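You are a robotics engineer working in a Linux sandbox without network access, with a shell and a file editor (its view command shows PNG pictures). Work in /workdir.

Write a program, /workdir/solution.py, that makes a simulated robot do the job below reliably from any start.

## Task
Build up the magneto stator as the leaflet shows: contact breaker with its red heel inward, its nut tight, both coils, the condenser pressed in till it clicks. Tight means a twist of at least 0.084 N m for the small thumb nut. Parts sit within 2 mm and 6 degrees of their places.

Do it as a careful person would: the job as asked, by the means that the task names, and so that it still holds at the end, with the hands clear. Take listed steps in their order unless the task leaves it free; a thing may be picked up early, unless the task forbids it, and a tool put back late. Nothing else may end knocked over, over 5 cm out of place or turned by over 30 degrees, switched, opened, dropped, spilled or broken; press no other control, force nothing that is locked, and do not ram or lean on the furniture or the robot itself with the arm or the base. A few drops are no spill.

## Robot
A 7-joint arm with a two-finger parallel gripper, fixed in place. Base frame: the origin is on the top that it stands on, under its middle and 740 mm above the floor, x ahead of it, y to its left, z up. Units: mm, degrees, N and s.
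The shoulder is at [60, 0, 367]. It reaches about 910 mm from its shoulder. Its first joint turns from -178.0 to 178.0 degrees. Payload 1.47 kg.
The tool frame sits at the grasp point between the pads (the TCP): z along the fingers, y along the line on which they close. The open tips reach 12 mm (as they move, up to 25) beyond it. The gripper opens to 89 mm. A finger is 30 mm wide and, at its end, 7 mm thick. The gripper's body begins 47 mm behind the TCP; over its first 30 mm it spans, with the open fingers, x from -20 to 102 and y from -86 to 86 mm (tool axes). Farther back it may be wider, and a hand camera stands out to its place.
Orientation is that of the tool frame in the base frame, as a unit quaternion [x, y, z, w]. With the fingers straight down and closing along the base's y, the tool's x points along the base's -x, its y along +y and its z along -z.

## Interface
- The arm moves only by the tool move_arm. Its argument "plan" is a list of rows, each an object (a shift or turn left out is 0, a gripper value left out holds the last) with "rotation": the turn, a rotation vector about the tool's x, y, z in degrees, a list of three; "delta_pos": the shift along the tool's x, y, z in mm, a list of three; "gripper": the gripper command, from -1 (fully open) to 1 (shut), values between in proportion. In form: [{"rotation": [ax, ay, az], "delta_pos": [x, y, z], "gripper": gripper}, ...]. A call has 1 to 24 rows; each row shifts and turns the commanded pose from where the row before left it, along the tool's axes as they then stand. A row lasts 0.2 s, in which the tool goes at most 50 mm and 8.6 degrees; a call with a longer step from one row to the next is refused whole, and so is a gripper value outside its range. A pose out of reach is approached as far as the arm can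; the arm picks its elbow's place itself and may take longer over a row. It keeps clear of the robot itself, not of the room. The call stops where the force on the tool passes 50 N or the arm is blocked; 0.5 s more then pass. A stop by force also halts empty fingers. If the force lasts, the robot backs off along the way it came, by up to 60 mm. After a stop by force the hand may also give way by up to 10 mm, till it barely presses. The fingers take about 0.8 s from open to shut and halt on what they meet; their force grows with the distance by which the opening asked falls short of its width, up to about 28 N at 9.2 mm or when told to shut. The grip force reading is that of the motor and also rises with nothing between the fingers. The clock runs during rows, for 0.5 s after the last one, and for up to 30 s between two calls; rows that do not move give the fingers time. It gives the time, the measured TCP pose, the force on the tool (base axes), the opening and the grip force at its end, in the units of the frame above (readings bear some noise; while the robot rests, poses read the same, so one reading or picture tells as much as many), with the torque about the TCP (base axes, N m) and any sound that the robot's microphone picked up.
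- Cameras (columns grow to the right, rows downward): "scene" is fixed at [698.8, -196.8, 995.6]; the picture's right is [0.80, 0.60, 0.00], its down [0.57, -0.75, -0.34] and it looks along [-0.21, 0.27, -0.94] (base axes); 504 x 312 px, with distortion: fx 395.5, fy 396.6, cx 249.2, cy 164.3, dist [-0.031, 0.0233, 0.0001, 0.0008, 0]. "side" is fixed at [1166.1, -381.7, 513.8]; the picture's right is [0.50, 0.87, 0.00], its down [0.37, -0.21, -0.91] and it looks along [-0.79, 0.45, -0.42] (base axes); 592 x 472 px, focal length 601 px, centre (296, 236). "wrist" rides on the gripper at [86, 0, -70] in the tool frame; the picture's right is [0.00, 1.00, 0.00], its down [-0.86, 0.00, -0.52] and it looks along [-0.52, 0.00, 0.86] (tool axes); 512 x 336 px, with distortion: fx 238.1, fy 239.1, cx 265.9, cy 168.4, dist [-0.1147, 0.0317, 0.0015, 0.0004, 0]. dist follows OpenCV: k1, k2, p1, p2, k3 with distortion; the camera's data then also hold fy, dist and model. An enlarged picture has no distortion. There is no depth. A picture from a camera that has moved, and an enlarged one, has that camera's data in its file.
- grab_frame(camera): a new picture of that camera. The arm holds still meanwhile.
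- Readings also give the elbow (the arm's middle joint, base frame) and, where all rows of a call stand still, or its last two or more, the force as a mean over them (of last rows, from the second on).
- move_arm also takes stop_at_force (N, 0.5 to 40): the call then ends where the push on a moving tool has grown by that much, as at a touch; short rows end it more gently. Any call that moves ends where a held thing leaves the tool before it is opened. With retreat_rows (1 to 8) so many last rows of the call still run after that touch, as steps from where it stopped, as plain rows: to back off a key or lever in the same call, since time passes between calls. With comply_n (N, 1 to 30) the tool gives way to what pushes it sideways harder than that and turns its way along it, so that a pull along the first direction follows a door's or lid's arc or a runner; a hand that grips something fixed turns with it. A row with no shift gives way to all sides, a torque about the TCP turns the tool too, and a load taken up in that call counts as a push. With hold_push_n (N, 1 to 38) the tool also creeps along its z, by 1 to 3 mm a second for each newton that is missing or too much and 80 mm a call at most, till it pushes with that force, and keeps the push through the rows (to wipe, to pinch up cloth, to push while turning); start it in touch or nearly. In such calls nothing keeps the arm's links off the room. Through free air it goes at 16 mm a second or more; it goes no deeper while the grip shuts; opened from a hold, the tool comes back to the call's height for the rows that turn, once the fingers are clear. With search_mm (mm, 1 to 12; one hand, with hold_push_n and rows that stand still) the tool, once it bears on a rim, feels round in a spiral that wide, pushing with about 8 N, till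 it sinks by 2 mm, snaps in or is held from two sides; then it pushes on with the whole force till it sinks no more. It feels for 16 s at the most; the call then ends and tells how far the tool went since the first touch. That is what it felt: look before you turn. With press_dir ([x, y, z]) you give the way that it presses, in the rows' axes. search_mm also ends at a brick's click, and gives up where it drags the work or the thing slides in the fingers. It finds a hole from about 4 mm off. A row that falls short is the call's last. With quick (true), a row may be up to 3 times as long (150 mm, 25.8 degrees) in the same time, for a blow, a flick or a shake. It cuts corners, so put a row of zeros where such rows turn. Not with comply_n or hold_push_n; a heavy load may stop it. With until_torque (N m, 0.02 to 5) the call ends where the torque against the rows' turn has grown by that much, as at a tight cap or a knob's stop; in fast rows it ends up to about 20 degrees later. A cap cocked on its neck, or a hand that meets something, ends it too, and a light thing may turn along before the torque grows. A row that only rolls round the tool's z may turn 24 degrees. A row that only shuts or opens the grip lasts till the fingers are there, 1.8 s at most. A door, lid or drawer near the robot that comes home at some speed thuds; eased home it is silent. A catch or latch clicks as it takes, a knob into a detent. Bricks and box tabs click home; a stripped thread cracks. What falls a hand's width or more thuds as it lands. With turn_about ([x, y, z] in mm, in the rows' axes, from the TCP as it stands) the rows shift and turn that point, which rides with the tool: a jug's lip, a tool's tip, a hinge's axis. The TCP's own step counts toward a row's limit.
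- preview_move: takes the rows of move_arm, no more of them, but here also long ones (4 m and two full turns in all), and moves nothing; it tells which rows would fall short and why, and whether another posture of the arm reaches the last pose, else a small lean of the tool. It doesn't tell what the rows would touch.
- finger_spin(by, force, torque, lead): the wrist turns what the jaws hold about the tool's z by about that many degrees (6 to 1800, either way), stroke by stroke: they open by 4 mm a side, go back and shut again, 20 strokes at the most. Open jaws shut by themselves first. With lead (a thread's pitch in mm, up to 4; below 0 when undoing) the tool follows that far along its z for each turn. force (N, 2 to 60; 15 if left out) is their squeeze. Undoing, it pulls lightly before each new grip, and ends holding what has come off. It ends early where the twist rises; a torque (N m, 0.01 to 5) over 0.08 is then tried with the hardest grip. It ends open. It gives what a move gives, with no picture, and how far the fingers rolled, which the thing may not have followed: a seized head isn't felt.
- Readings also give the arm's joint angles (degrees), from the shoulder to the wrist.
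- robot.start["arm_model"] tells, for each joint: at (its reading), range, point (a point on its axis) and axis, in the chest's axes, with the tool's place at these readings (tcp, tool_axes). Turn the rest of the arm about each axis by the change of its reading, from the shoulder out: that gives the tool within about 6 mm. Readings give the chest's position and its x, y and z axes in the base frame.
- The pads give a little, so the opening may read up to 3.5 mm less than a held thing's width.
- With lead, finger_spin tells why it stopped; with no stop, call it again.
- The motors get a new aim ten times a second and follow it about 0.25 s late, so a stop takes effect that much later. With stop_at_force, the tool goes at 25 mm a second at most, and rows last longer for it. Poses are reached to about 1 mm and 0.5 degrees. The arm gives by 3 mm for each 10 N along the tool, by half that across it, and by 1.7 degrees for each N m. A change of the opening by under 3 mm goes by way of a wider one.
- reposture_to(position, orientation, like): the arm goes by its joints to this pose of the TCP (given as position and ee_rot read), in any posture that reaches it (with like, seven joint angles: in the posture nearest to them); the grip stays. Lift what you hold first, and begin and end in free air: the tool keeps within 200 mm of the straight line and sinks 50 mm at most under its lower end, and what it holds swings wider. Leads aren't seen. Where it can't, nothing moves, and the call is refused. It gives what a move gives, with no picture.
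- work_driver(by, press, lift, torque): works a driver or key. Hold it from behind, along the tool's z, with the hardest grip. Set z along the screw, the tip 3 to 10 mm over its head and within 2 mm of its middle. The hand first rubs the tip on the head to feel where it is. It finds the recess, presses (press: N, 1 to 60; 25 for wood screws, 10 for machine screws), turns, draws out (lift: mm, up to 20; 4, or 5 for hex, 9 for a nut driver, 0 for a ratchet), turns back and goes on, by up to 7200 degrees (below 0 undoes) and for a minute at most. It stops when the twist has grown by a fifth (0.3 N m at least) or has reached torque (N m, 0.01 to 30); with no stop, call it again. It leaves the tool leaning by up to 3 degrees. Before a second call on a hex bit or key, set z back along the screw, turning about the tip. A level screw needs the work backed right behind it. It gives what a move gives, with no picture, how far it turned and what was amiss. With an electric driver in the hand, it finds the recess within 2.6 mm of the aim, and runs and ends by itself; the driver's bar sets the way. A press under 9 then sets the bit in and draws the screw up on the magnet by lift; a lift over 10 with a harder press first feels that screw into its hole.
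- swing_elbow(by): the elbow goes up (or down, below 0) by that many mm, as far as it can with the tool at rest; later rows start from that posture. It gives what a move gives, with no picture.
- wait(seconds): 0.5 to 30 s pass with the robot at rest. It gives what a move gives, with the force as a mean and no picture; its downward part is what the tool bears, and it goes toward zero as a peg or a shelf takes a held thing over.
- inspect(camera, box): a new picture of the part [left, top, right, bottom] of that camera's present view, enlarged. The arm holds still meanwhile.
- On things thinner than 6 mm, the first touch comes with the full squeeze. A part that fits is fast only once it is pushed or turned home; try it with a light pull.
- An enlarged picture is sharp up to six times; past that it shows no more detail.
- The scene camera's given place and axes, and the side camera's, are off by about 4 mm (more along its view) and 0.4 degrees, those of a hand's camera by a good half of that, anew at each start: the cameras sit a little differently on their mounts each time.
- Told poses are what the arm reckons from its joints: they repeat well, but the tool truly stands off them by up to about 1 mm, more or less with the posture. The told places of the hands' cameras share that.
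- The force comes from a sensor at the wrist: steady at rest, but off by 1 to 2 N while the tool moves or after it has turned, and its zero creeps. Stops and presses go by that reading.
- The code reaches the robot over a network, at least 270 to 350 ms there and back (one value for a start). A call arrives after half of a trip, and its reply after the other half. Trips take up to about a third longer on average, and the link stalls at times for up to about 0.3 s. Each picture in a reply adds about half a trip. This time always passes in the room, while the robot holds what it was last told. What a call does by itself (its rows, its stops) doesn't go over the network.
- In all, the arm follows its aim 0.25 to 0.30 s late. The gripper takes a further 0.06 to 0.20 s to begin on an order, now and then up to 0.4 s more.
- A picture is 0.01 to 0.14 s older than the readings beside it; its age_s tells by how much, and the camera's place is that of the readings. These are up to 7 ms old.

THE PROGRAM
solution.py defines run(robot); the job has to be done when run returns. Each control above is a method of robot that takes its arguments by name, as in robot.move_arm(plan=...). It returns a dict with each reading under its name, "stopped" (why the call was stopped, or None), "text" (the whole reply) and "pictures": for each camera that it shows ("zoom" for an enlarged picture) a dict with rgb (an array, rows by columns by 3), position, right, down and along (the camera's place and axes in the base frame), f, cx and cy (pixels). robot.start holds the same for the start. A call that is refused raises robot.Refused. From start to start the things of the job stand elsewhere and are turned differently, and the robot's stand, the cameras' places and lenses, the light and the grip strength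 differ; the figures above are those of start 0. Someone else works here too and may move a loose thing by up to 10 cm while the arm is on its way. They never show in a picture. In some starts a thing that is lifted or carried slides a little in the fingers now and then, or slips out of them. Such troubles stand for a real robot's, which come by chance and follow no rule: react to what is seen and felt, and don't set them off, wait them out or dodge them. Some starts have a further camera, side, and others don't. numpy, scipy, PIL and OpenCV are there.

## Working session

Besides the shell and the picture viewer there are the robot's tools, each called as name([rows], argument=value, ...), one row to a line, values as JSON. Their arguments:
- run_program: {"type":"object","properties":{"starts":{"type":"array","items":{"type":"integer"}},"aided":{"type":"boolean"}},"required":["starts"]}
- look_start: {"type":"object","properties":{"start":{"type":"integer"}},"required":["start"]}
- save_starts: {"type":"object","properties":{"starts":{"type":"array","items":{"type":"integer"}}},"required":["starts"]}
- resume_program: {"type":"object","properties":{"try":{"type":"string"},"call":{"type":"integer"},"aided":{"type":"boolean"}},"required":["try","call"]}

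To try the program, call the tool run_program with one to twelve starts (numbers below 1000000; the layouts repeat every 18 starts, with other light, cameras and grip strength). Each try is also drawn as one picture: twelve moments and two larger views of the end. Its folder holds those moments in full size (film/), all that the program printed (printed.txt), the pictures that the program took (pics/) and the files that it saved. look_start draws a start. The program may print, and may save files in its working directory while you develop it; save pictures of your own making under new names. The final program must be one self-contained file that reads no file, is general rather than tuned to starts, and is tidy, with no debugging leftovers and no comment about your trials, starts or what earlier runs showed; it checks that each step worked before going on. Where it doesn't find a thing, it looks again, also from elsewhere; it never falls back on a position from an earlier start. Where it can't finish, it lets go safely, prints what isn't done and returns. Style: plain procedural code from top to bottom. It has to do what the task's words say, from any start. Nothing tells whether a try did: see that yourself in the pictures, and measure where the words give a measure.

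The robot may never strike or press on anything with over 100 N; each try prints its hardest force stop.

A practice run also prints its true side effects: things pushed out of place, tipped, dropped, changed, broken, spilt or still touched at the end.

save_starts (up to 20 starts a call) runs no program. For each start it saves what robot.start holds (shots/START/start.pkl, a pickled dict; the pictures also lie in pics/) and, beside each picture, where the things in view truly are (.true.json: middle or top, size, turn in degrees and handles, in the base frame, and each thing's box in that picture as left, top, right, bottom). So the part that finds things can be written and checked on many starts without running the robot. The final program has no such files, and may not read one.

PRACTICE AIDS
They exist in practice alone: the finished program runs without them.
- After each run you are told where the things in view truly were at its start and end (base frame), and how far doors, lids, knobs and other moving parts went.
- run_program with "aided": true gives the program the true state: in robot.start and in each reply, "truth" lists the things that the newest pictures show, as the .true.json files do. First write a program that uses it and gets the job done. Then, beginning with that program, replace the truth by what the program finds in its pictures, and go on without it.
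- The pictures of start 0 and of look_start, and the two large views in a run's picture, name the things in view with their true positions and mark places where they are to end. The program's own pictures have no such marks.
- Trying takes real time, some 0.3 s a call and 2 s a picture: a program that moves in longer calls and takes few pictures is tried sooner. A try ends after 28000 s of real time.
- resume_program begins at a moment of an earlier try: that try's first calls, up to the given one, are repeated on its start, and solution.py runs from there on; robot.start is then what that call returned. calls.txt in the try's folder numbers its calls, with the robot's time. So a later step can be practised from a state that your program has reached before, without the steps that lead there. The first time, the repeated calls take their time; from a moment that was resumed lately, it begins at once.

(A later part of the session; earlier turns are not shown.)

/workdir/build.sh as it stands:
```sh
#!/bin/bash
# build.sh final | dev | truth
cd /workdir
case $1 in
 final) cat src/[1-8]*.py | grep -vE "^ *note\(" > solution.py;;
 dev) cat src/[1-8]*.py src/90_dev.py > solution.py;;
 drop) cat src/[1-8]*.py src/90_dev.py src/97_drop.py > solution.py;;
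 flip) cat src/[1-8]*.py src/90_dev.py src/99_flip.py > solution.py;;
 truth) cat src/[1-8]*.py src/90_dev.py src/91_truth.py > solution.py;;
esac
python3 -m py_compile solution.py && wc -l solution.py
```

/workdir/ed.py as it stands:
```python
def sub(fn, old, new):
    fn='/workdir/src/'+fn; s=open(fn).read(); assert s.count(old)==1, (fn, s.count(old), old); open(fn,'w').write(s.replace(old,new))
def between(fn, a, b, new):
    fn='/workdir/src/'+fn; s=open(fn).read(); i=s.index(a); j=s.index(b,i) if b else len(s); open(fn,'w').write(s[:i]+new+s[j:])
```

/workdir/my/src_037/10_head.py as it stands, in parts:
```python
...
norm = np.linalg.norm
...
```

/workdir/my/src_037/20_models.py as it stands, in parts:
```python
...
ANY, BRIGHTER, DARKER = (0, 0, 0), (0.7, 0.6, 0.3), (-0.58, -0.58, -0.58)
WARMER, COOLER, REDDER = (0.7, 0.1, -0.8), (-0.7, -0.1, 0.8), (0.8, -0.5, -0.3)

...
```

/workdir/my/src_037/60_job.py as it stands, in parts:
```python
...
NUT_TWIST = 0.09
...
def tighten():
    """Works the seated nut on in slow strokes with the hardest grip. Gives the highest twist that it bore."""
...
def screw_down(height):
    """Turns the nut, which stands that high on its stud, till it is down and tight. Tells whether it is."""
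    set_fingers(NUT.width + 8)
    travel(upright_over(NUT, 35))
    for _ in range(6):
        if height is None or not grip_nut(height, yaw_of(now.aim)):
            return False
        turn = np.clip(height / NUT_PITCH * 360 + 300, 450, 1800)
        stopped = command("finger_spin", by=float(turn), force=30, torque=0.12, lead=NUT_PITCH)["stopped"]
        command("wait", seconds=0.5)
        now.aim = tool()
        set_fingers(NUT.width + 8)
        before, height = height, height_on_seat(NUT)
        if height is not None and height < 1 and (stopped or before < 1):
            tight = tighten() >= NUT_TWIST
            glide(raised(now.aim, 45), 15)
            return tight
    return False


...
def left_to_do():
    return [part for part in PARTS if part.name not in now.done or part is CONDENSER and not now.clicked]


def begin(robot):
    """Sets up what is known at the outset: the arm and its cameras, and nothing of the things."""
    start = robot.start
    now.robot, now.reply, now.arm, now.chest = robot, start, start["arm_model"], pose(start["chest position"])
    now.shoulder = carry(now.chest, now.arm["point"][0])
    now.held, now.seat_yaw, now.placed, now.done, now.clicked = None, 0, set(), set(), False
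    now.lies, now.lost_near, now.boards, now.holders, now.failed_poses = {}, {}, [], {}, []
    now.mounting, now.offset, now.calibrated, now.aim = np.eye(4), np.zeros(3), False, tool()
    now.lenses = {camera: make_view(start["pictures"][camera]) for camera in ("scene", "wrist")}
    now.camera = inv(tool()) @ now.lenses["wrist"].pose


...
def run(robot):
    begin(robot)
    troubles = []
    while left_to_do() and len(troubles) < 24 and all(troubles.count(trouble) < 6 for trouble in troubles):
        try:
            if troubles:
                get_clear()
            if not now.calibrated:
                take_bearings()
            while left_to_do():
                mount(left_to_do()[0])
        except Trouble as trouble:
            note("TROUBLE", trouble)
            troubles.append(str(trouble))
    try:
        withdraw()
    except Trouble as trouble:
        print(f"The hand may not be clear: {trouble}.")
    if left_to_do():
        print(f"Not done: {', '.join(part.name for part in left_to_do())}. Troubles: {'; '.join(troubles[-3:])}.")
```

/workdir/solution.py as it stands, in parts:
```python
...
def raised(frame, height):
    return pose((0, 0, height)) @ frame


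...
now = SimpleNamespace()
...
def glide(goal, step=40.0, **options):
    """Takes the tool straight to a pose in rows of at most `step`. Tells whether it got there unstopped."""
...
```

```bash
cd /workdir; for s in 9 6 13 15 0; do echo "== $s: $(grep -c TROUBLE runs/037_start$s/dev.txt) $(tail -1 runs/037_start$s/dev.txt)"; grep TROUBLE runs/037_start$s/dev.txt | grep -v "dev drop" | cut -c1-120; done; tail -1 runs/037_start5/dev.txt; grep -v "^  >" runs/037_start5/dev.txt | grep -E "TROUBLE|examine|\] IS|\] drag|set_down|\] grip|spot stator plate 120" | cut -c1-150 | head -110
```

```text
== 9: 8 cpu 279.3 wall 2291
[v37] TROUBLE the contact breaker is not in the fingers
[v100] TROUBLE the fingers have not closed on the condenser
[v203] TROUBLE the ignition coil has slipped out of the fingers
== 6: 5 cpu 285.7 wall 1936
== 13: 8 cpu 295.8 wall 2075
[v43] TROUBLE the contact breaker has slipped out of the fingers
[v109] TROUBLE the thumb nut has slipped out of the fingers
[v218] TROUBLE the lighting coil has slipped out of the fingers
== 15: 14 cpu 351.7 wall 2584
[v8] TROUBLE the plate has moved
[v45] TROUBLE the contact breaker has slipped out of the fingers
[v78] TROUBLE the contact breaker has slipped out of the fingers
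[v121] TROUBLE the thumb nut has slipped out of the fingers
[v130] TROUBLE the thumb nut has slipped out of the fingers
[v201] TROUBLE the ignition coil is not in the fingers
[v201] TROUBLE the ignition coil has slipped out of the fingers
[v211] TROUBLE the ignition coil is not in the fingers
[v211] TROUBLE the ignition coil has slipped out of the fingers
== 0: 5 cpu 117.3 wall 1325
cpu 1028.0 wall 4595
[v17] grip contact breaker 6.98 (4, True, 0, 36, array([ 27.,  13.,   0., 162.,   5.,   9.,   6.]))
[v19] grip contact breaker 5.60 (4, True, 0, 36, array([ 28.,  14.,   0., 160.,   5.,  10.,   8.]))
[v21] grip contact breaker 5.62 (4, True, 0, 36, array([ 28.,  14.,   0., 160.,   5.,  10.,   8.]))
[v23] TROUBLE dev drop
[v36] examine contact breaker 0 0.81 [518.89  86.85  31.07   0.     0.    48.72]
[v37] spot stator plate 120 0.77 [509.62 106.17   0.09  -0.13  -0.04  12.21]
[v37] IS contact breaker ([516.0, 90.0, 36.0], 49.0, 0) [516.08  89.32  36.07]
[v37] grip contact breaker 201.85 (0, False, 0, np.float64(42.0), array([  10.,   31.,    0.,  127.,   -0.,   22., -129.]))
[v37] drag contact breaker 73.10 (array([  7.52,  10.35,  34.5 , 168.45,  63.45,   0.  ]), array([0., 9.]))
[v43] examine contact breaker 0 0.81 [519.76  87.53  31.05   0.     0.    50.53]
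[v44] spot stator plate 120 0.76 [509.99 106.3    0.19  -0.15  -0.06  12.19]
[v44] IS contact breaker ([517.0, 90.0, 36.0], 51.0, 0) [516.86  89.91  36.05]
[v44] grip contact breaker 170.42 (0, False, 0, np.float64(42.0), array([  10.,   31.,    0.,  126.,   -0.,   23., -131.]))
[v44] TROUBLE the fingers have not closed on the contact breaker
[v52] examine contact breaker 0 0.81 [519.78  87.6   31.03   0.     0.    50.36]
[v53] spot stator plate 120 0.76 [509.78 106.37   0.21  -0.15  -0.05  12.14]
[v53] IS contact breaker ([517.0, 90.0, 36.0], 51.0, 0) [516.89  90.    36.03]
[v53] grip contact breaker 177.74 (0, False, 0, np.float64(42.0), array([ 10.,  31.,   0., 126.,  -0.,  23.,  49.]))
[v53] drag contact breaker 75.51 (array([   7.7 ,   10.13,   34.5 ,   61.03, -169.34,   -0.  ]), array([0., 9.]))
[v59] examine contact breaker 0 0.81 [519.91  87.77  31.07   0.     0.    52.22]
[v60] spot stator plate 120 0.76 [509.65 105.98   0.04  -0.13  -0.02  12.17]
[v60] IS contact breaker ([517.0, 91.0, 36.0], 53.0, 0) [516.95  90.07  36.07]
[v60] grip contact breaker 186.53 (0, False, 0, np.float64(42.0), array([ 10.,  31.,   0., 126.,  -0.,  23.,  48.]))
[v60] TROUBLE the fingers have not closed on the contact breaker
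[v68] examine contact breaker 0 0.81 [519.58  87.14  31.02   0.     0.    52.23]
[v69] spot stator plate 120 0.75 [509.67 106.08   0.01  -0.16  -0.03  12.12]
[v69] IS contact breaker ([517.0, 90.0, 36.0], 53.0, 0) [516.62  89.44  36.02]
[v69] grip contact breaker 241.93 (20, False, 0, np.float64(42.0), array([ 10.,  29.,   0., 131., -66.,  16., -69.]))
[v69] drag contact breaker 76.49 (array([  7.49,  11.49,  34.5 , 149.42, 100.36,   0.  ]), array([-4.5 ,  7.79]))
[v75] examine contact breaker 0 0.80 [520.03  87.72  31.05   0.     0.    52.16]
[v76] spot stator plate 120 0.76 [509.9  106.2    0.15  -0.19  -0.07  12.11]
[v76] IS contact breaker ([517.0, 91.0, 36.0], 53.0, 0) [517.07  90.02  36.05]
[v76] grip contact breaker 231.08 (6, True, 0, 36, array([ 11.,  32.,   0., 122.,   2.,  32., -43.]))
[v76] drag contact breaker 76.62 (array([  3.77,  13.01,  34.5 , 149.37, 100.44,   0.  ]), array([-4.5 ,  7.79]))
[v82] examine contact breaker 0 0.81 [520.06  87.79  31.05   0.     0.    52.14]
[v83] spot stator plate 120 0.76 [509.73 106.01   0.27  -0.14  -0.05  12.13]
[v83] IS contact breaker ([517.0, 91.0, 36.0], 53.0, 0) [517.1   90.09  36.05]
[v83] grip contact breaker 233.46 (6, True, 0, 36, array([ 11.,  32.,   0., 122.,   2.,  32., -43.]))
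[v83] drag contact breaker 78.72 (array([   3.77,   13.01,   34.5 ,  100.48, -149.35,   -0.  ]), array([-4.5 ,  7.79]))
[v89] examine contact breaker 0 0.82 [520.13  87.68  31.05   0.     0.    52.14]
[v90] spot stator plate 120 0.76 [509.92 106.1    0.13  -0.13  -0.07  12.14]
[v90] IS contact breaker ([517.0, 91.0, 36.0], 53.0, 0) [517.17  89.99  36.05]
[v90] grip contact breaker 228.16 (6, True, 0, 36, array([ 11.,  32.,   0., 122.,   2.,  32., -43.]))
[v90] TROUBLE something is in the way of gripping the contact breaker
[v98] examine contact breaker 0 0.82 [519.92  87.75  31.07   0.     0.    52.16]
[v99] spot stator plate 120 0.76 [509.83 106.19   0.2   -0.12  -0.05  12.11]
[v99] IS contact breaker ([517.0, 91.0, 36.0], 53.0, 0) [516.95  90.05  36.07]
[v99] grip contact breaker 231.01 (6, True, 0, 36, array([ 11.,  32.,   0., 122.,   2.,  32., 137.]))
[v99] drag contact breaker 82.10 (array([ 10.35,   6.73,  34.5 , 170.27,  58.37,   0.  ]), array([0., 9.]))
[v105] examine contact breaker 0 0.82 [520.    87.72  31.05   0.     0.    52.16]
[v106] spot stator plate 120 0.75 [509.7  106.     0.14  -0.15  -0.01  12.15]
[v106] IS contact breaker ([517.0, 91.0, 36.0], 53.0, 0) [517.04  90.02  36.05]
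[v106] grip contact breaker 228.48 (6, True, 0, 36, array([ 11.,  32.,   0., 122.,   2.,  32., 137.]))
[v106] drag contact breaker 80.29 (array([ -1.36,  13.66,  34.5 , 118.28, 135.68,   0.  ]), array([-7.79,  4.5 ]))
[v112] examine contact breaker 0 0.82 [519.79  87.49  31.07   0.     0.    51.26]
[v113] spot stator plate 120 0.76 [509.9  105.93   0.08  -0.18  -0.04  12.09]
[v113] IS contact breaker ([517.0, 91.0, 36.0], 52.0, 0) [516.86  89.84  36.07]
[v113] grip contact breaker 242.08 (6, True, 0, 36, array([ 11.,  32.,   0., 122.,   2.,  32., 137.]))
[v113] drag contact breaker 78.78 (array([  10.3 ,    6.89,   34.5 ,   59.71, -169.81,   -0.  ]), array([0., 9.]))
[v119] examine contact breaker 0 0.82 [520.11  87.76  31.07   0.     0.    52.18]
[v120] spot stator plate 120 0.75 [509.79 106.01   0.11  -0.17  -0.04  12.12]
[v120] IS contact breaker ([517.0, 91.0, 36.0], 53.0, 0) [517.15  90.06  36.07]
[v120] grip contact breaker 226.84 (6, True, 0, 36, array([ 11.,  32.,   0., 122.,   2.,  32., 137.]))
[v120] TROUBLE something is in the way of gripping the contact breaker
[v128] examine contact breaker 0 0.82 [520.09  87.82  31.05   0.     0.    52.22]
[v129] spot stator plate 120 0.76 [509.97 106.29   0.12  -0.15  -0.06  12.14]
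[v129] IS contact breaker ([517.0, 91.0, 36.0], 53.0, 0) [517.13  90.12  36.05]
[v129] grip contact breaker 239.63 (20, False, 0, np.float64(42.0), array([ 10.,  29.,   0., 131., -66.,  16., -69.]))
[v129] drag contact breaker 80.52 (array([   7.48,   11.5 ,   34.5 ,  100.37, -149.42,   -0.  ]), array([-4.5 ,  7.79]))
[v135] examine contact breaker 0 0.82 [520.14  87.8   31.08   0.     0.    52.31]
[v136] spot stator plate 120 0.75 [509.74 106.13   0.04  -0.15  -0.03  12.13]
[v136] IS contact breaker ([517.0, 91.0, 36.0], 53.0, 0) [517.18  90.09  36.08]
[v136] grip contact breaker 245.36 (20, False, 0, np.float64(42.0), array([ 10.,  29.,   0., 131., -66.,  16., -69.]))
[v136] drag contact breaker 77.91 (array([  -1.34,   13.66,   34.5 ,  135.53, -118.45,   -0.  ]), array([-7.79,  4.5 ]))
[v142] examine contact breaker 0 0.81 [520.01  87.61  31.01   0.     0.    51.7 ]
[v143] spot stator plate 120 0.76 [509.81 106.03  -0.01  -0.16  -0.02  12.11]
[v143] IS contact breaker ([517.0, 91.0, 36.0], 52.0, 0) [517.07  89.93  36.01]
[v143] grip contact breaker 238.67 (20, False, 0, np.float64(42.0), array([ 10.,  29.,   0., 131., -66.,  16., -68.]))
[v143] drag contact breaker 84.51 (array([  2.51,  14.22,  34.5 , 117.73, 136.16,   0.  ]), array([-7.79,  4.5 ]))
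[v149] examine contact breaker 0 0.81 [519.82  87.53  31.02   0.     0.    51.39]
[v150] spot stator plate 120 0.76 [509.69 106.14   0.16  -0.18  -0.02  12.13]
[v150] IS contact breaker ([517.0, 90.0, 36.0], 52.0, 0) [516.89  89.87  36.02]
[v150] grip contact breaker 239.82 (20, False, 0, np.float64(42.0), array([ 10.,  29.,   0., 131., -66.,  16., -68.]))
[v150] drag contact breaker 86.21 (array([  5.32,  13.12,  34.5 , 169.88,  59.51,   0.  ]), array([0., 9.]))
[v156] examine contact breaker 0 0.82 [520.05  87.83  31.04   0.     0.    52.24]
[v157] spot stator plate 120 0.76 [509.66 106.01   0.03  -0.14  -0.02  12.12]
[v157] IS contact breaker ([517.0, 91.0, 36.0], 53.0, 0) [517.09  90.12  36.04]
[v157] grip contact breaker 240.70 (20, False, 0, np.float64(42.0), array([ 10.,  29.,   0., 131., -66.,  16., -69.]))
[v157] TROUBLE the fingers have not closed on the contact breaker
[v165] examine contact breaker 0 0.81 [518.97  86.7   31.06   0.     0.    51.11]
[v166] spot stator plate 120 0.76 [509.87 106.04   0.02  -0.2   -0.03  12.1 ]
[v166] IS contact breaker ([516.0, 90.0, 36.0], 51.0, 0) [516.05  89.05  36.06]
[v166] grip contact breaker 252.03 (0, False, 0, np.float64(42.0), array([  10.,   31.,    0.,  127.,   -0.,   23., -131.]))
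[v166] drag contact breaker 79.94 (array([   5.27,   13.14,   34.5 ,   59.92, -169.74,   -0.  ]), array([0., 9.]))
[v172] examine contact breaker 0 0.82 [519.88  87.73  31.05   0.     0.    51.8 ]
[v173] spot stator plate 120 0.75 [509.76 105.9   -0.12  -0.15  -0.05  12.12]
[v173] IS contact breaker ([517.0, 91.0, 36.0], 52.0, 0) [516.93  90.05  36.05]
[v173] grip contact breaker 235.19 (20, False, 0, np.float64(42.0), array([ 10.,  29.,   0., 131., -66.,  16., 112.]))
[v173] drag contact breaker 81.24 (array([   2.53,   14.22,   34.5 ,  136.05, -117.85,   -0.  ]), array([-7.79,  4.5 ]))
[v179] examine contact breaker 0 0.81 [519.83  87.52  31.05   0.     0.    51.37]
[v180] spot stator plate 120 0.76 [509.79 106.1    0.11  -0.17  -0.05  12.14]
[v180] IS contact breaker ([517.0, 90.0, 36.0], 52.0, 0) [516.9   89.87  36.05]
[v180] grip contact breaker 239.27 (20, False, 0, np.float64(42.0), array([ 10.,  29.,   0., 131., -66.,  16., 112.]))
[v180] drag contact breaker 90.03 (array([  4.34,   8.45,  34.5 , 179.49,  13.54,   0.  ]), array([ 8.75, 15.16]))
[v186] examine contact breaker 0 0.82 [520.03  87.93  31.06   0.     0.    52.32]
[v187] spot stator plate 120 0.75 [509.54 106.08  -0.07  -0.15  -0.03  12.17]
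[v187] IS contact breaker ([517.0, 91.0, 36.0], 53.0, 0) [517.06  90.23  36.06]
[v187] grip contact breaker 232.56 (0, False, 0, np.float64(36.5), array([ 12.,  31.,   0., 126.,  -0.,  23., -40.]))
[v187] drag contact breaker 84.58 (array([  3.17,   6.2 ,  34.5 ,  79.36, 161.56,   0.  ]), array([-26.,   0.]))
[v193] examine contact breaker 0 0.83 [518.89  86.8   31.08   0.     0.    48.89]
```

```bash
cd /workdir && ./build.sh final && cat > /tmp/lint.py <<'E'
import ast,builtins,re,symtable
s=open('/workdir/solution.py').read(); t=ast.parse(s)
print('long',[i+1 for i,l in enumerate(s.split('\n')) if len(l)>120])
print('words',[(i+1,l.strip()[:90]) for i,l in enumerate(s.split('\n')) if re.search(r'\b(note|vec|truth|open|pickle|debug|TODO|trial|earlier)\s*\(|truth|debug|TODO|trial|earlier run',l)])
top=symtable.symtable(s,'s','exec'); defined={x.get_name() for x in top.get_symbols() if x.is_assigned() or x.is_imported() or x.is_namespace()}
used=set(x.get_name() for x in top.get_symbols() if x.is_referenced())
def walk(tb):
    for x in tb.get_symbols():
        if x.is_global() and x.is_referenced(): used.add(x.get_name())
    for c in tb.get_children(): walk(c)
for c in top.get_children(): walk(c)
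print('undefined',sorted(n for n in used-defined if not hasattr(builtins,n))); print('unused',sorted(defined-used))
for f in ast.walk(t):
    if isinstance(f,ast.FunctionDef):
        st={n.id for n in ast.walk(f) if isinstance(n,ast.Name) and isinstance(n.ctx,ast.Store)}|{a.arg for a in f.args.args}
        ld={n.id for n in ast.walk(f) if isinstance(n,ast.Name) and isinstance(n.ctx,ast.Load)}
        if st-ld-{'_'}: print('unused local',f.name,st-ld-{'_'})
E
python3 /tmp/lint.py; grep -n "print(" solution.py; grep -nE "^\s*#" solution.py | cut -c1-140
```

```text
1648 solution.py
long []
words []
undefined []
unused ['DISC', 'REDDER', 'run']
1646:        print(f"The hand may not be clear: {trouble}.")
1648:        print(f"Not done: {', '.join(part.name for part in left_to_do())}. Troubles: {'; '.join(troubles[-3:])}.")
23:# ---------------------------------------------------------------- geometry
74:# ---------------------------------------------------------------- models of the things
202:# The plate's base, disc, boss, socket and pins as solids: low corner, high corner, rounding, the gap to keep.
229:# The leaflet leans back from its lower edge, which runs along x. Only its lower row of pictures is modelled.
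256:# The radius of what the breaker and the nut rest on at first: two rails and a peg.
260:# ---------------------------------------------------------------- models of parts that have fallen over
313:# The nut on its side, the nut on its head, the condenser on its side, the breaker on its face.
344:# ---------------------------------------------------------------- seeing
548:# ---------------------------------------------------------------- the arm
550:# What is known in this run: the last reply, the commanded pose, where things lie, what is held.
712:# ---------------------------------------------------------------- keeping clear
714:# The robot's own stand as solids: its slab, its foot and leg, the arm's column and a mast.
823:# ---------------------------------------------------------------- finding things
1145:# ---------------------------------------------------------------- picking up
1414:# ---------------------------------------------------------------- putting on
1591:# ---------------------------------------------------------------- the job
```

```bash
cd /workdir && ls runs/031_start2028; grep -n -iE "torque|snap|spin" runs/031_start2028/calls.txt | cut -c1-260 | head -30; head -5 runs/031_start2028/calls.txt | cut -c1-200; cat st.py
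```

```text
calls.txt
dev.pkl
dev.txt
film
film.png
pics
printed.txt
solution.py
108:108 215.1 s finger_spin
113:113 279.8 s finger_spin
118:118 321.1 s finger_spin
1 1.2 s move_arm
2 1.5 s inspect
3 2.5 s inspect
4 3.5 s inspect
5 4.1 s inspect
import glob,re,sys,collections,numpy as np
S=collections.defaultdict(list)
for f in sorted(sum((glob.glob('runs/%s_*/dev.txt'%r) for r in sys.argv[1:]),[])):
    L=[l for l in open(f) if l.startswith('[v')]
    for i,l in enumerate(L):
        m=re.match(r'\[v(\d+)\] (held|height|board|examine) (\w+)\D*?(?: \d)? (\d\.\d\d)',l)
        if m: S[m[2]+('-on' if ' ST ' in L[i-1] else ''),m[3]].append((float(m[4]),f[5:-8].replace('_start',':')+'v'+m[1]))
        m=re.match(r'\[v(\d+)\] spot (\w+)\D* (\d+) (\d\.\d\d)',l)
        if m: S['spot'+m[3],m[2]].append((float(m[4]),f[5:-8].replace('_start',':')+'v'+m[1]))
for k in sorted(S):
    v=sorted(S[k]); print(*k,len(v),'med',v[len(v)//2][0],' '.join('%.2f@%s'%x for x in v[:3] if x[0]<0.6))
```

```bash
cd /workdir && python3 - <<'E'
from ed import *
sub('20_models.py','WARMER, COOLER, REDDER = (0.7, 0.1, -0.8), (-0.7, -0.1, 0.8), (0.8, -0.5, -0.3)','WARMER, COOLER = (0.7, 0.1, -0.8), (-0.7, -0.1, 0.8)')
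sub('60_job.py','''            tight = tighten() >= NUT_TWIST
            glide(raised(now.aim, 45), 15)
            return tight
''','''            now.twist = tighten()
            glide(raised(now.aim, 45), 15)
            return now.twist >= NUT_TWIST
''')
sub('60_job.py','now.held, now.seat_yaw, now.placed, now.done, now.clicked = None, 0, set(), set(), False','now.held, now.seat_yaw, now.placed, now.done, now.twist, now.clicked = None, 0, set(), set(), 0.0, False')
between('60_job.py','''    if left_to_do():
        print(f"Not done''',None,'''    if troubles:
        print(f"Troubles on the way: {'; '.join(dict.fromkeys(troubles))}.")
    if left_to_do():
        print(f"Not done: {', '.join(part.name for part in left_to_do())}.")
    else:
        print(f"Done. The nut bore a twist of {now.twist:.2f} N m, and the condenser clicked.")
''')
E
grep -n REDDER src/*; ./build.sh final && python3 /tmp/lint.py && tail -32 solution.py && rm -rf my/src_038 && cp -r src my/src_038 && cp solution.py my/final_038.py && python3 -c "import solution; print('imports')"
```

```text
1652 solution.py
long []
words []
undefined []
unused ['DISC', 'run']
    try:
        get_clear()
    except Trouble:
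        if now.held:
            glide(raised(now.aim, -now.aim[2, 3]), 2, stop_at_force=3)
            let_go()
    glide(raised(now.aim, 80))


def run(robot):
    begin(robot)
    troubles = []
    while left_to_do() and len(troubles) < 24 and all(troubles.count(trouble) < 6 for trouble in troubles):
        try:
            if troubles:
                get_clear()
            if not now.calibrated:
                take_bearings()
            while left_to_do():
                mount(left_to_do()[0])
        except Trouble as trouble:
            troubles.append(str(trouble))
    try:
        withdraw()
    except Trouble as trouble:
        print(f"The hand may not be clear: {trouble}.")
    if troubles:
        print(f"Troubles on the way: {'; '.join(dict.fromkeys(troubles))}.")
    if left_to_do():
        print(f"Not done: {', '.join(part.name for part in left_to_do())}.")
    else:
        print(f"Done. The nut bore a twist of {now.twist:.2f} N m, and the condenser clicked.")
imports
```

run_program(starts=[2040,2041,2042,2043,2044,2045,2046,2047,2048,2049,2050,2051])

```text
start 2040: the program ran to its end; ended at 764 s after 329 calls; force stops 0; side effects: none; picture: runs/038_start2040/film.png
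truly, at the start (base frame, mm): stator plate middle [516.0, 74.0, 26.0], turned -169.0 degrees; ignition coil middle [272.0, 79.0, 30.0], turned 17.0 degrees; lighting coil middle [688.0, 115.0, 30.0], turned -107.0 degrees; contact breaker middle [322.0, 13.0, 32.0], turned -4.0 degrees; small thumb nut middle [338.0, 84.0, 31.0], turned -12.0 degrees; condenser middle [638.0, -20.0, 34.0], turned 80.0 degrees; stator leaflet middle [531.0, 307.0, 133.0], turned 10.0 degrees; stator parts board middle [295.0, 52.0, 14.0], turned -12.0 degrees; stator fittings board middle [725.0, 49.0, 10.0], turned -6.0 degrees
truly, at the end (base frame, mm): stator plate middle [516.0, 74.0, 26.0], turned -169.0 degrees; ignition coil middle [543.0, 80.0, 42.0], turned 11.0 degrees; lighting coil middle [488.0, 69.0, 42.0], turned -169.0 degrees; contact breaker middle [510.0, 100.0, 36.0], turned -171.0 degrees; small thumb nut middle [502.0, 103.0, 51.0], turned -40.0 degrees; condenser middle [522.0, 42.0, 45.0], turned 155.0 degrees; stator leaflet middle [531.0, 307.0, 133.0], turned 10.0 degrees; stator parts board middle [295.0, 52.0, 14.0], turned -12.0 degrees; stator fittings board middle [725.0, 49.0, 10.0], turned -6.0 degrees
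Done. The nut bore a twist of 0.10 N m, and the condenser clicked.

start 2041: the program ran to its end; ended at 785 s after 367 calls; force stops 0; side effects: none; picture: runs/038_start2041/film.png
truly, at the start (base frame, mm): stator plate middle [192.0, 439.0, 26.0], turned -93.0 degrees; ignition coil middle [254.0, 711.0, 30.0], turned -37.0 degrees; lighting coil middle [295.0, 159.0, 30.0], turned 176.0 degrees; contact breaker middle [190.0, 644.0, 32.0], turned -110.0 degrees; small thumb nut middle [254.0, 609.0, 31.0], turned -118.0 degrees; condenser middle [236.0, 136.0, 34.0], turned -78.0 degrees; stator parts board middle [234.0, 659.0, 14.0], turned -118.0 degrees; stator fittings board middle [248.0, 205.0, 10.0], turned -104.0 degrees
truly, at the end (base frame, mm): stator plate middle [192.0, 438.0, 26.0], turned -93.0 degrees; ignition coil middle [194.0, 467.0, 42.0], turned 87.0 degrees; lighting coil middle [191.0, 411.0, 42.0], turned -93.0 degrees; contact breaker middle [166.0, 440.0, 36.0], turned -94.0 degrees; small thumb nut middle [161.0, 432.0, 51.0], turned 31.0 degrees; condenser middle [225.0, 437.0, 45.0], turned 18.0 degrees; stator fittings board middle [248.0, 205.0, 10.0], turned -104.0 degrees; stator parts board middle [234.0, 659.0, 14.0], turned -118.0 degrees; stator leaflet middle [502.0, 330.0, 133.0], turned -88.0 degrees
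Troubles on the way: the condenser has slipped out of the fingers.
Done. The nut bore a twist of 0.14 N m, and the condenser clicked.

start 2042: the program ran to its end; ended at 794 s after 359 calls; force stops 0; side effects: none; picture: runs/038_start2042/film.png
truly, at the start (base frame, mm): stator plate middle [212.0, 444.0, 26.0], turned 30.0 degrees; ignition coil middle [13.0, 267.0, 30.0], turned 8.0 degrees; lighting coil middle [444.0, 590.0, 30.0], turned 171.0 degrees; contact breaker middle [141.0, 280.0, 32.0], turned 49.0 degrees; small thumb nut middle [94.0, 335.0, 31.0], turned 41.0 degrees; condenser middle [423.0, 677.0, 34.0], turned 117.0 degrees; stator parts board middle [94.0, 282.0, 14.0], turned 41.0 degrees; stator leaflet middle [72.0, 595.0, 133.0], turned 49.0 degrees
truly, at the end (base frame, mm): stator plate middle [291.0, 409.0, 26.0], turned 18.0 degrees; ignition coil middle [265.0, 400.0, 42.0], turned -162.0 degrees; lighting coil middle [318.0, 418.0, 42.0], turned 18.0 degrees; contact breaker middle [299.0, 384.0, 36.0], turned 17.0 degrees; small thumb nut middle [309.0, 382.0, 51.0], turned 170.0 degrees; condenser middle [281.0, 440.0, 45.0], turned 75.0 degrees; stator fittings board middle [380.0, 599.0, 10.0], turned 46.0 degrees; stator leaflet middle [72.0, 595.0, 133.0], turned 49.0 degrees; stator parts board middle [94.0, 282.0, 14.0], turned 41.0 degrees
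Troubles on the way: the plate has moved.
Done. The nut bore a twist of 0.11 N m, and the condenser clicked.

start 2043: the program ran to its end; ended at 604 s after 285 calls; force stops 0; side effects: none; picture: runs/038_start2043/film.png
truly, at the start (base frame, mm): stator plate middle [508.0, 132.0, 26.0], turned -170.0 degrees; ignition coil middle [235.0, 140.0, 30.0], turned -55.0 degrees; lighting coil middle [786.0, 61.0, 30.0], turned -86.0 degrees; contact breaker middle [312.0, 86.0, 32.0], turned 4.0 degrees; small thumb nut middle [317.0, 158.0, 31.0], turned -4.0 degrees; condenser middle [669.0, 164.0, 34.0], turned 10.0 degrees; stator parts board middle [280.0, 120.0, 14.0], turned -4.0 degrees
truly, at the end (base frame, mm): stator plate middle [508.0, 132.0, 26.0], turned -170.0 degrees; ignition coil middle [536.0, 137.0, 42.0], turned 10.0 degrees; lighting coil middle [481.0, 128.0, 42.0], turned -170.0 degrees; contact breaker middle [503.0, 159.0, 36.0], turned -172.0 degrees; small thumb nut middle [495.0, 161.0, 51.0], turned 151.0 degrees; condenser middle [514.0, 100.0, 45.0], turned 49.0 degrees; stator leaflet middle [456.0, 359.0, 133.0], turned 3.0 degrees; stator parts board middle [280.0, 120.0, 14.0], turned -4.0 degrees; stator fittings board middle [736.0, 102.0, 10.0], turned -8.0 degrees
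Done. The nut bore a twist of 0.15 N m, and the condenser clicked.

start 2044: the program ran to its end; ended at 757 s after 362 calls; force stops 0; side effects: none; picture: runs/038_start2044/film.png
truly, at the start (base frame, mm): stator plate middle [463.0, 107.0, 26.0], turned -16.0 degrees; ignition coil middle [211.0, 280.0, 30.0], turned 80.0 degrees; lighting coil middle [666.0, 173.0, 30.0], turned -83.0 degrees; contact breaker middle [288.0, 170.0, 32.0], turned 0.0 degrees; small thumb nut middle [299.0, 242.0, 31.0], turned -8.0 degrees; condenser middle [765.0, 169.0, 34.0], turned 37.0 degrees
truly, at the end (base frame, mm): stator plate middle [463.0, 106.0, 26.0], turned -16.0 degrees; ignition coil middle [436.0, 114.0, 42.0], turned 164.0 degrees; lighting coil middle [490.0, 99.0, 42.0], turned -16.0 degrees; contact breaker middle [456.0, 81.0, 36.0], turned -18.0 degrees; small thumb nut middle [462.0, 74.0, 51.0], turned 114.0 degrees; condenser middle [472.0, 138.0, 45.0], turned -113.0 degrees; stator fittings board middle [679.0, 219.0, 10.0], turned 1.0 degrees; stator parts board middle [259.0, 207.0, 14.0], turned -8.0 degrees; stator leaflet middle [398.0, 427.0, 133.0], turned 2.0 degrees
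Troubles on the way: the fingers have not closed on the condenser.
Done. The nut bore a twist of 0.14 N m, and the condenser clicked.

start 2045: the program ran to its end; ended at 582 s after 291 calls; force stops 0; side effects: none; picture: runs/038_start2045/film.png
truly, at the start (base frame, mm): stator plate middle [517.0, 153.0, 26.0], turned -6.0 degrees; ignition coil middle [217.0, 240.0, 30.0], turned -177.0 degrees; lighting coil middle [724.0, 247.0, 30.0], turned 97.0 degrees; contact breaker middle [289.0, 147.0, 32.0], turned -1.0 degrees; small thumb nut middle [301.0, 218.0, 31.0], turned -9.0 degrees; condenser middle [683.0, 156.0, 34.0], turned -116.0 degrees; stator parts board middle [260.0, 184.0, 14.0], turned -9.0 degrees; stator leaflet middle [452.0, 427.0, 133.0], turned -6.0 degrees
truly, at the end (base frame, mm): stator plate middle [517.0, 153.0, 26.0], turned -6.0 degrees; ignition coil middle [489.0, 156.0, 42.0], turned 174.0 degrees; lighting coil middle [545.0, 150.0, 42.0], turned -6.0 degrees; contact breaker middle [514.0, 126.0, 36.0], turned -7.0 degrees; small thumb nut middle [522.0, 121.0, 51.0], turned 125.0 degrees; condenser middle [521.0, 185.0, 45.0], turned -78.0 degrees; stator fittings board middle [745.0, 198.0, 10.0], turned 6.0 degrees; stator leaflet middle [452.0, 427.0, 133.0], turned -6.0 degrees; stator parts board middle [260.0, 184.0, 14.0], turned -9.0 degrees
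Done. The nut bore a twist of 0.15 N m, and the condenser clicked.

start 2046: the program ran to its end; ended at 761 s after 346 calls; force stops 0; side effects: none; picture: runs/038_start2046/film.png
truly, at the start (base frame, mm): stator plate middle [469.0, 100.0, 26.0], turned -107.0 degrees; ignition coil middle [259.0, 339.0, 30.0], turned -85.0 degrees; lighting coil middle [740.0, 257.0, 30.0], turned 133.0 degrees; contact breaker middle [249.0, 232.0, 32.0], turned 12.0 degrees; small thumb nut middle [245.0, 304.0, 31.0], turned 4.0 degrees; condenser middle [634.0, 304.0, 34.0], turned 65.0 degrees
truly, at the end (base frame, mm): stator plate middle [469.0, 99.0, 26.0], turned -107.0 degrees; ignition coil middle [477.0, 126.0, 42.0], turned 73.0 degrees; lighting coil middle [461.0, 73.0, 42.0], turned -107.0 degrees; contact breaker middle [443.0, 107.0, 36.0], turned -108.0 degrees; small thumb nut middle [437.0, 101.0, 51.0], turned 142.0 degrees; condenser middle [500.0, 90.0, 45.0], turned 3.0 degrees; stator fittings board middle [707.0, 246.0, 10.0], turned -15.0 degrees; stator parts board middle [213.0, 262.0, 14.0], turned 4.0 degrees; stator leaflet middle [360.0, 492.0, 133.0], turned 0.0 degrees
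Done. The nut bore a twist of 0.14 N m, and the condenser clicked.

start 2047: the program ran to its end; ended at 905 s after 411 calls; force stops 0; side effects: none; picture: runs/038_start2047/film.png
truly, at the start (base frame, mm): stator plate middle [474.0, -97.0, 26.0], turned 97.0 degrees; ignition coil middle [205.0, 93.0, 30.0], turned 103.0 degrees; lighting coil middle [648.0, 41.0, 30.0], turned -84.0 degrees; contact breaker middle [277.0, 37.0, 32.0], turned 17.0 degrees; small thumb nut middle [266.0, 108.0, 31.0], turned 9.0 degrees; condenser middle [586.0, 105.0, 34.0], turned -13.0 degrees; stator fittings board middle [669.0, 54.0, 10.0], turned -4.0 degrees
truly, at the end (base frame, mm): stator plate middle [474.0, -97.0, 26.0], turned 97.0 degrees; ignition coil middle [478.0, -125.0, 42.0], turned -83.0 degrees; lighting coil middle [472.0, -69.0, 42.0], turned 96.0 degrees; contact breaker middle [501.0, -94.0, 36.0], turned 94.0 degrees; small thumb nut middle [504.0, -85.0, 51.0], turned 64.0 degrees; condenser middle [442.0, -101.0, 45.0], turned -10.0 degrees; stator fittings board middle [669.0, 54.0, 10.0], turned -4.0 degrees; stator parts board middle [237.0, 63.0, 14.0], turned 9.0 degrees; stator leaflet middle [475.0, 310.0, 133.0], turned -9.0 degrees
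Troubles on the way: the fingers have not closed on the condenser; the lighting coil sits badly in the fingers; the lighting coil has slipped out of the fingers.
Done. The nut bore a twist of 0.12 N m, and the condenser clicked.

start 2048: the program ran to its end; ended at 846 s after 387 calls; force stops 0; side effects: none; picture: runs/038_start2048/film.png
truly, at the start (base frame, mm): stator plate middle [453.0, 178.0, 26.0], turned -125.0 degrees; ignition coil middle [723.0, 355.0, 30.0], turned 42.0 degrees; lighting coil middle [405.0, 24.0, 30.0], turned 29.0 degrees; contact breaker middle [607.0, 310.0, 32.0], turned -128.0 degrees; small thumb nut middle [657.0, 257.0, 31.0], turned -136.0 degrees; condenser middle [373.0, -10.0, 34.0], turned -146.0 degrees; stator parts board middle [654.0, 310.0, 14.0], turned -136.0 degrees; stator fittings board middle [348.0, 2.0, 10.0], turned -141.0 degrees; stator leaflet middle [661.0, -56.0, 133.0], turned -127.0 degrees
truly, at the end (base frame, mm): stator plate middle [452.0, 177.0, 26.0], turned -125.0 degrees; ignition coil middle [468.0, 201.0, 42.0], turned 55.0 degrees; lighting coil middle [436.0, 154.0, 42.0], turned -125.0 degrees; contact breaker middle [430.0, 193.0, 36.0], turned -127.0 degrees; small thumb nut middle [422.0, 189.0, 51.0], turned 16.0 degrees; condenser middle [479.0, 159.0, 45.0], turned -136.0 degrees; stator fittings board middle [348.0, 2.0, 10.0], turned -141.0 degrees; stator leaflet middle [661.0, -56.0, 133.0], turned -127.0 degrees; stator parts board middle [654.0, 310.0, 14.0], turned -136.0 degrees
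Troubles on the way: the lighting coil has slipped out of the fingers; the lighting coil sits badly in the fingers.
Done. The nut bore a twist of 0.13 N m, and the condenser clicked.

start 2049: the program ran to its end; ended at 787 s after 344 calls; force stops 0; side effects: none; picture: runs/038_start2049/film.png
truly, at the start (base frame, mm): stator plate middle [466.0, 131.0, 26.0], turned 101.0 degrees; ignition coil middle [211.0, 10.0, 30.0], turned 119.0 degrees; lighting coil middle [701.0, 90.0, 30.0], turned 150.0 degrees; contact breaker middle [299.0, 64.0, 32.0], turned 24.0 degrees; small thumb nut middle [279.0, 134.0, 31.0], turned 16.0 degrees; condenser middle [614.0, 40.0, 34.0], turned -166.0 degrees; stator leaflet middle [449.0, 331.0, 133.0], turned -3.0 degrees; stator parts board middle [257.0, 86.0, 14.0], turned 16.0 degrees
truly, at the end (base frame, mm): stator plate middle [466.0, 131.0, 26.0], turned 100.0 degrees; ignition coil middle [471.0, 104.0, 42.0], turned -80.0 degrees; lighting coil middle [461.0, 159.0, 42.0], turned 101.0 degrees; contact breaker middle [492.0, 136.0, 36.0], turned 99.0 degrees; small thumb nut middle [495.0, 145.0, 51.0], turned -59.0 degrees; condenser middle [433.0, 125.0, 45.0], turned -5.0 degrees; stator leaflet middle [449.0, 331.0, 133.0], turned -3.0 degrees; stator parts board middle [257.0, 86.0, 14.0], turned 16.0 degrees; stator fittings board middle [678.0, 99.0, 10.0], turned -8.0 degrees
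Done. The nut bore a twist of 0.12 N m, and the condenser clicked.

start 2050: the program ran to its end; ended at 804 s after 365 calls; force stops 0; side effects: none; picture: runs/038_start2050/film.png
truly, at the start (base frame, mm): stator plate middle [456.0, -250.0, 26.0], turned 128.0 degrees; ignition coil middle [274.0, -55.0, 30.0], turned 52.0 degrees; lighting coil middle [605.0, -516.0, 30.0], turned 8.0 degrees; contact breaker middle [252.0, -184.0, 32.0], turned -47.0 degrees; small thumb nut middle [311.0, -142.0, 31.0], turned -55.0 degrees; condenser middle [508.0, -447.0, 34.0], turned -112.0 degrees; stator parts board middle [259.0, -137.0, 14.0], turned -55.0 degrees; stator leaflet middle [665.0, -159.0, 133.0], turned -38.0 degrees
truly, at the end (base frame, mm): stator plate middle [456.0, -249.0, 26.0], turned 128.0 degrees; ignition coil middle [473.0, -272.0, 42.0], turned -52.0 degrees; lighting coil middle [439.0, -227.0, 42.0], turned 128.0 degrees; contact breaker middle [477.0, -233.0, 36.0], turned 125.0 degrees; small thumb nut middle [475.0, -224.0, 51.0], turned -11.0 degrees; condenser middle [429.0, -270.0, 45.0], turned 137.0 degrees; stator leaflet middle [665.0, -159.0, 133.0], turned -38.0 degrees; stator parts board middle [259.0, -137.0, 14.0], turned -55.0 degrees; stator fittings board middle [584.0, -435.0, 10.0], turned -38.0 degrees
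Troubles on the way: the fingers have not closed on the ignition coil.
Done. The nut bore a twist of 0.12 N m, and the condenser clicked.

start 2051: the program ran to its end; ended at 814 s after 363 calls; force stops 0; side effects: none; picture: runs/038_start2051/film.png
truly, at the start (base frame, mm): stator plate middle [463.0, 115.0, 26.0], turned 73.0 degrees; ignition coil middle [224.0, 107.0, 30.0], turned 24.0 degrees; lighting coil middle [696.0, 111.0, 30.0], turned 115.0 degrees; contact breaker middle [299.0, 108.0, 32.0], turned 10.0 degrees; small thumb nut middle [298.0, 181.0, 31.0], turned 2.0 degrees; condenser middle [625.0, 228.0, 34.0], turned 141.0 degrees; stator parts board middle [264.0, 140.0, 14.0], turned 2.0 degrees; stator leaflet middle [426.0, 422.0, 133.0], turned -6.0 degrees
truly, at the end (base frame, mm): stator plate middle [463.0, 115.0, 26.0], turned 73.0 degrees; ignition coil middle [455.0, 88.0, 42.0], turned -107.0 degrees; lighting coil middle [471.0, 142.0, 42.0], turned 73.0 degrees; contact breaker middle [488.0, 107.0, 36.0], turned 71.0 degrees; small thumb nut middle [495.0, 114.0, 51.0], turned -43.0 degrees; condenser middle [431.0, 125.0, 45.0], turned -97.0 degrees; stator parts board middle [264.0, 140.0, 14.0], turned 2.0 degrees; stator fittings board middle [685.0, 171.0, 10.0], turned -4.0 degrees; stator leaflet middle [426.0, 422.0, 133.0], turned -6.0 degrees
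Troubles on the way: the contact breaker sits badly in the fingers; the contact breaker has slipped out of the fingers.
Done. The nut bore a twist of 0.13 N m, and the condenser clicked.
```

```bash
cd /workdir && ls runs/038_start2044/film | head -20; ls runs/038_start2044/pics | wc -l; ls runs/038_start2044/pics | head -8; python3 - <<'E'
import numpy as np
# plate x,y,yaw ; ign ; light ; breaker ; nut ; cond  (true end states from the run report)
R={2040:((516,74,-169),(543,80,11),(488,69,-169),(510,100,-171),(502,103),(522,42)),
2041:((192,438,-93),(194,467,87),(191,411,-93),(166,440,-94),(161,432),(225,437)),
2042:((291,409,18),(265,400,-162),(318,418,18),(299,384,17),(309,382),(281,440)),
2043:((508,132,-170),(536,137,10),(481,128,-170),(503,159,-172),(495,161),(514,100)),
2044:((463,106,-16),(436,114,164),(490,99,-16),(456,81,-18),(462,74),(472,138)),
2045:((517,153,-6),(489,156,174),(545,150,-6),(514,126,-7),(522,121),(521,185)),
2046:((469,99,-107),(477,126,73),(461,73,-107),(443,107,-108),(437,101),(500,90)),
2047:((474,-97,97),(478,-125,-83),(472,-69,96),(501,-94,94),(504,-85),(442,-101)),
2048:((452,177,-125),(468,201,55),(436,154,-125),(430,193,-127),(422,189),(479,159)),
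2049:((466,131,100),(471,104,-80),(461,159,101),(492,136,99),(495,145),(433,125)),
2050:((456,-249,128),(473,-272,-52),(439,-227,128),(477,-233,125),(475,-224),(429,-270)),
2051:((463,115,73),(455,88,-107),(471,142,73),(488,107,71),(495,114),(431,125))}
want=[(-28,0,180),(28,0,0),(0,-27,0),(8,-31),(0,33)]
for s,(p,*q) in R.items():
    a=np.radians(p[2]); M=np.array([[np.cos(a),np.sin(a)],[-np.sin(a),np.cos(a)]])
    print(s,'mm',[round(float(np.linalg.norm(M@(np.array(x[:2])-p[:2])-w[:2])),1) for x,w in zip(q,want)],'deg',[(x[2]-p[2]-w[2]+180)%360-180 for x,w in zip(q[:3],want)])
E
```

```text
00_0s.png
01_30s.png
02_46s.png
03_69s.png
04_93s.png
05_118s.png
06_195s.png
07_332s.png
08_419s.png
09_527s.png
10_618s.png
11_757s.png
160
000_scene.json
000_scene.png
000_side.json
000_side.png
000_wrist.json
000_wrist.png
002_zoom.json
002_zoom.png
2040 mm [0.8, 0.6, 1.0, 0.3, 0.5] deg [0, 0, -2]
2041 mm [1.2, 1.1, 1.1, 0.5, 0.7] deg [0, 0, -1]
2042 mm [0.7, 0.5, 0.8, 0.8, 0.4] deg [0, 0, -1]
2043 mm [0.4, 1.0, 0.5, 0.3, 0.6] deg [0, 0, -2]
2044 mm [0.3, 0.7, 1.1, 0.1, 0.3] deg [0, 0, -2]
2045 mm [0.2, 0.2, 0.2, 0.4, 1.0] deg [0, 0, -1]
2046 mm [0.3, 0.8, 0.2, 0.6, 0.9] deg [0, 0, -1]
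2047 mm [0.6, 1.4, 0.4, 0.3, 0.8] deg [0, -1, -3]
2048 mm [1.1, 0.1, 0.5, 0.8, 0.9] deg [0, 0, -2]
2049 mm [0.6, 0.4, 0.7, 0.8, 0.6] deg [0, 1, -1]
2050 mm [1.0, 0.2, 0.7, 0.6, 1.2] deg [0, 0, -3]
2051 mm [0.3, 0.3, 0.8, 0.4, 0.6] deg [0, 0, -2]
```

View /workdir/runs/038_start2044/film.png

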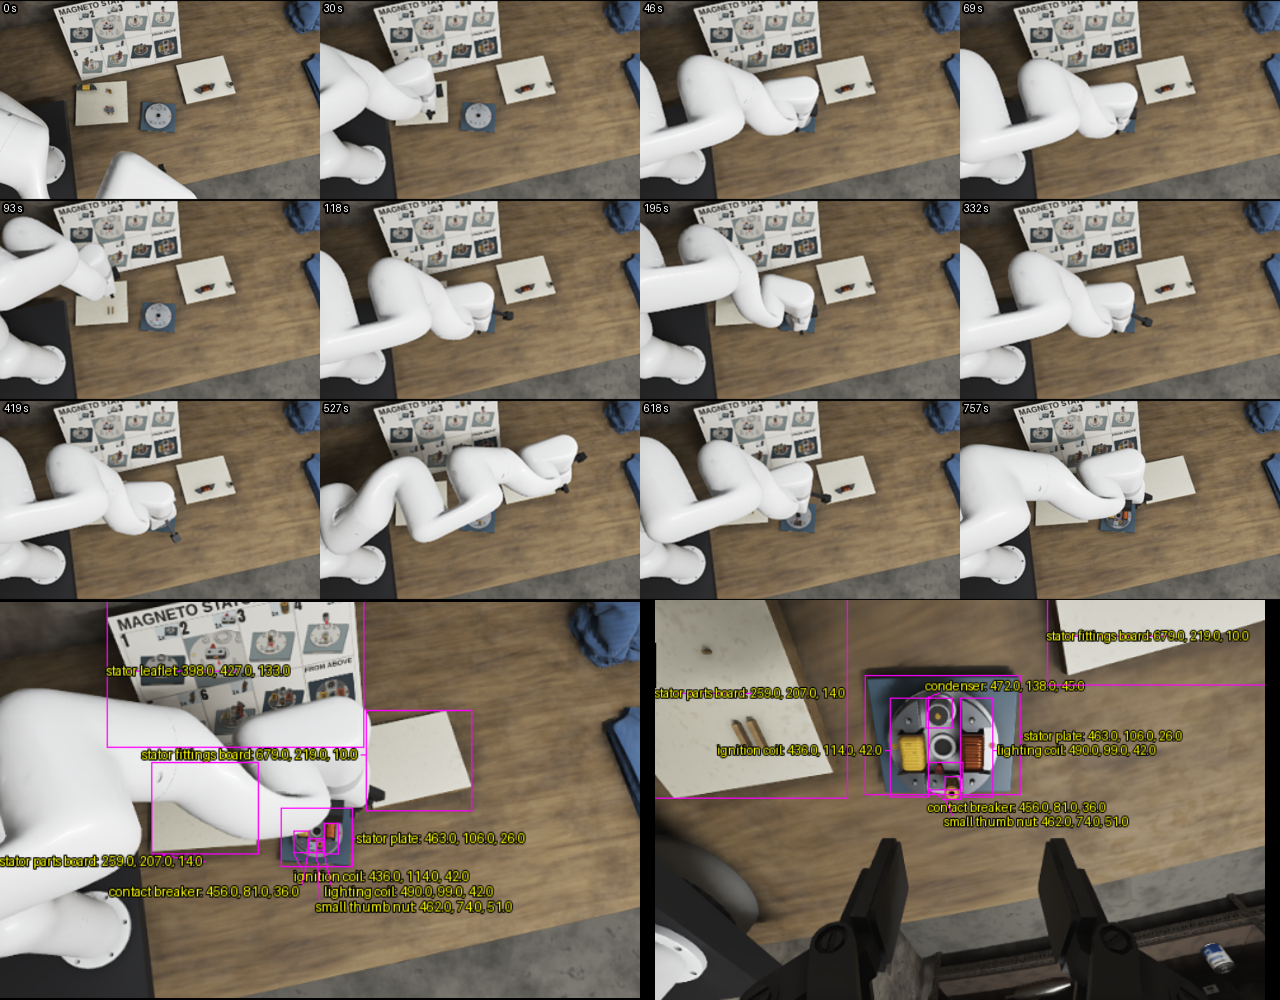

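```bash
cd /workdir && cat runs/038_start2044/pics/002_zoom.json | cut -c1-500; echo; python3 - <<'E'
for s,(a,b) in {2044:(480,610),2047:(480,620),2050:(560,720)}.items():
    L=[l.split() for l in open(f'runs/038_start{s}/calls.txt')]
    out=[];t0=0
    for l in L:
        t=float(l[1])
        if a<t<b: out.append(f"{l[0]}{l[3][0]}{t-t0:.1f}")
        t0=t
    print(s,' '.join(out))
E
```

```text
{"position": [411.6, -162.2, 1000.7], "right": [0.9777, -0.2101, 0.0], "down": [-0.1999, -0.9301, -0.308], "along": [0.0647, 0.3011, -0.9514], "f": 414.7, "cx": 249.5, "cy": 164.4, "age_s": 0.051}

2044 181m7.6 182m1.7 183m2.4 184m1.8 185m1.6 186m8.8 187m1.7 188m2.6 189m1.8 190m1.6 191m9.2 192m1.7 193m1.4 194m2.0 195r3.4 196w1.3 197i0.3 198i0.5 199r2.2 200w1.3 201i0.3 202i0.5 203m3.3 204m1.1 205m3.4 206m1.8 207m1.8 208m2.3 209m2.0 210r1.3 211w1.3 212i0.3 213i1.5 214i1.0 215i1.1 216i0.9 217i1.0 218r4.0 219w1.3 220i0.3 221i1.4 222r3.5 223w1.2 224i0.3 225r3.6 226w1.3 227i0.3 228i3.6 229r2.4 230w1.2 231m1.9 232m1.0 233m3.2 234m1.8 235i0.3 236m2.1 237i0.3 238r4.2 239w1.3 240i0.3 241i0.7 242m1.3 243m2.3 244i0.2 245i0.7 246m1.3 247m1.3 248m1.2 249m1.0 250m1.0 251m1.5
2047 177m8.5 178m2.0 179m2.5 180m1.7 181m1.7 182m8.8 183m1.7 184m2.6 185m1.7 186m1.7 187m10.1 188m1.9 189m2.5 190m1.6 191m1.8 192m8.1 193m1.9 194m2.7 195m1.8 196m1.7 197m10.0 198m1.9 199m2.5 200m1.9 201m1.7 202m8.9 203m1.9 204m2.6 205m1.9 206m1.7 207m7.3 208m1.6 209m2.7 210m1.9 211m1.7 212m8.4 213m1.8 214m2.8 215m1.6 216m1.7 217m8.5 218m1.7 219m1.5 220m2.1
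2050 205m8.0 206m1.7 207m1.4 208m1.9 209r2.3 210w1.3 211i0.3 212i0.6 213m2.5 214m1.0 215m3.3 216m1.8 217i0.3 218m2.1 219i0.3 220r6.1 221w1.3 222i0.3 223i0.7 224m1.3 225m2.3 226i0.3 227i0.7 228m1.5 229m1.3 230m1.2 231m1.1 232m1.0 233m1.5 234m1.2 235m1.3 236m1.2 237m1.3 238m1.4 239m1.3 240m1.2 241m1.3 242m1.4 243m1.5 244m1.0 245m1.9 246m1.6 247i0.3 248i0.6 249m2.0 250r2.8 251w1.2 252i0.3 253i0.6 254m3.1 255m1.0 256m3.4 257m1.9 258m1.9 259m2.2 260m1.9 261r4.2 262w1.4 263i0.2 264i1.2 265r3.2 266w1.3 267i0.3 268i0.8 269r2.4 270w1.3 271i0.3 272r2.4 273w1.3 274i0.3 275i4.8 276r2.9 277w1.3 278m1.9 279m1.0 280m3.3 281m1.8 282i0.3 283m2.1 284i0.3 285r3.0 286w1.3 287i0.4 288i0.5 289m1.4 290m2.0 291i0.3 292i0.6 293m1.6 294m1.2 295m1.3 296m1.0 297m1.1 298m1.4 299m1.3 300m1.2 301m1.5 302m1.4 303m1.5 304m1.2 305m1.5 306m1.2 307i0.3 308m1.9
```

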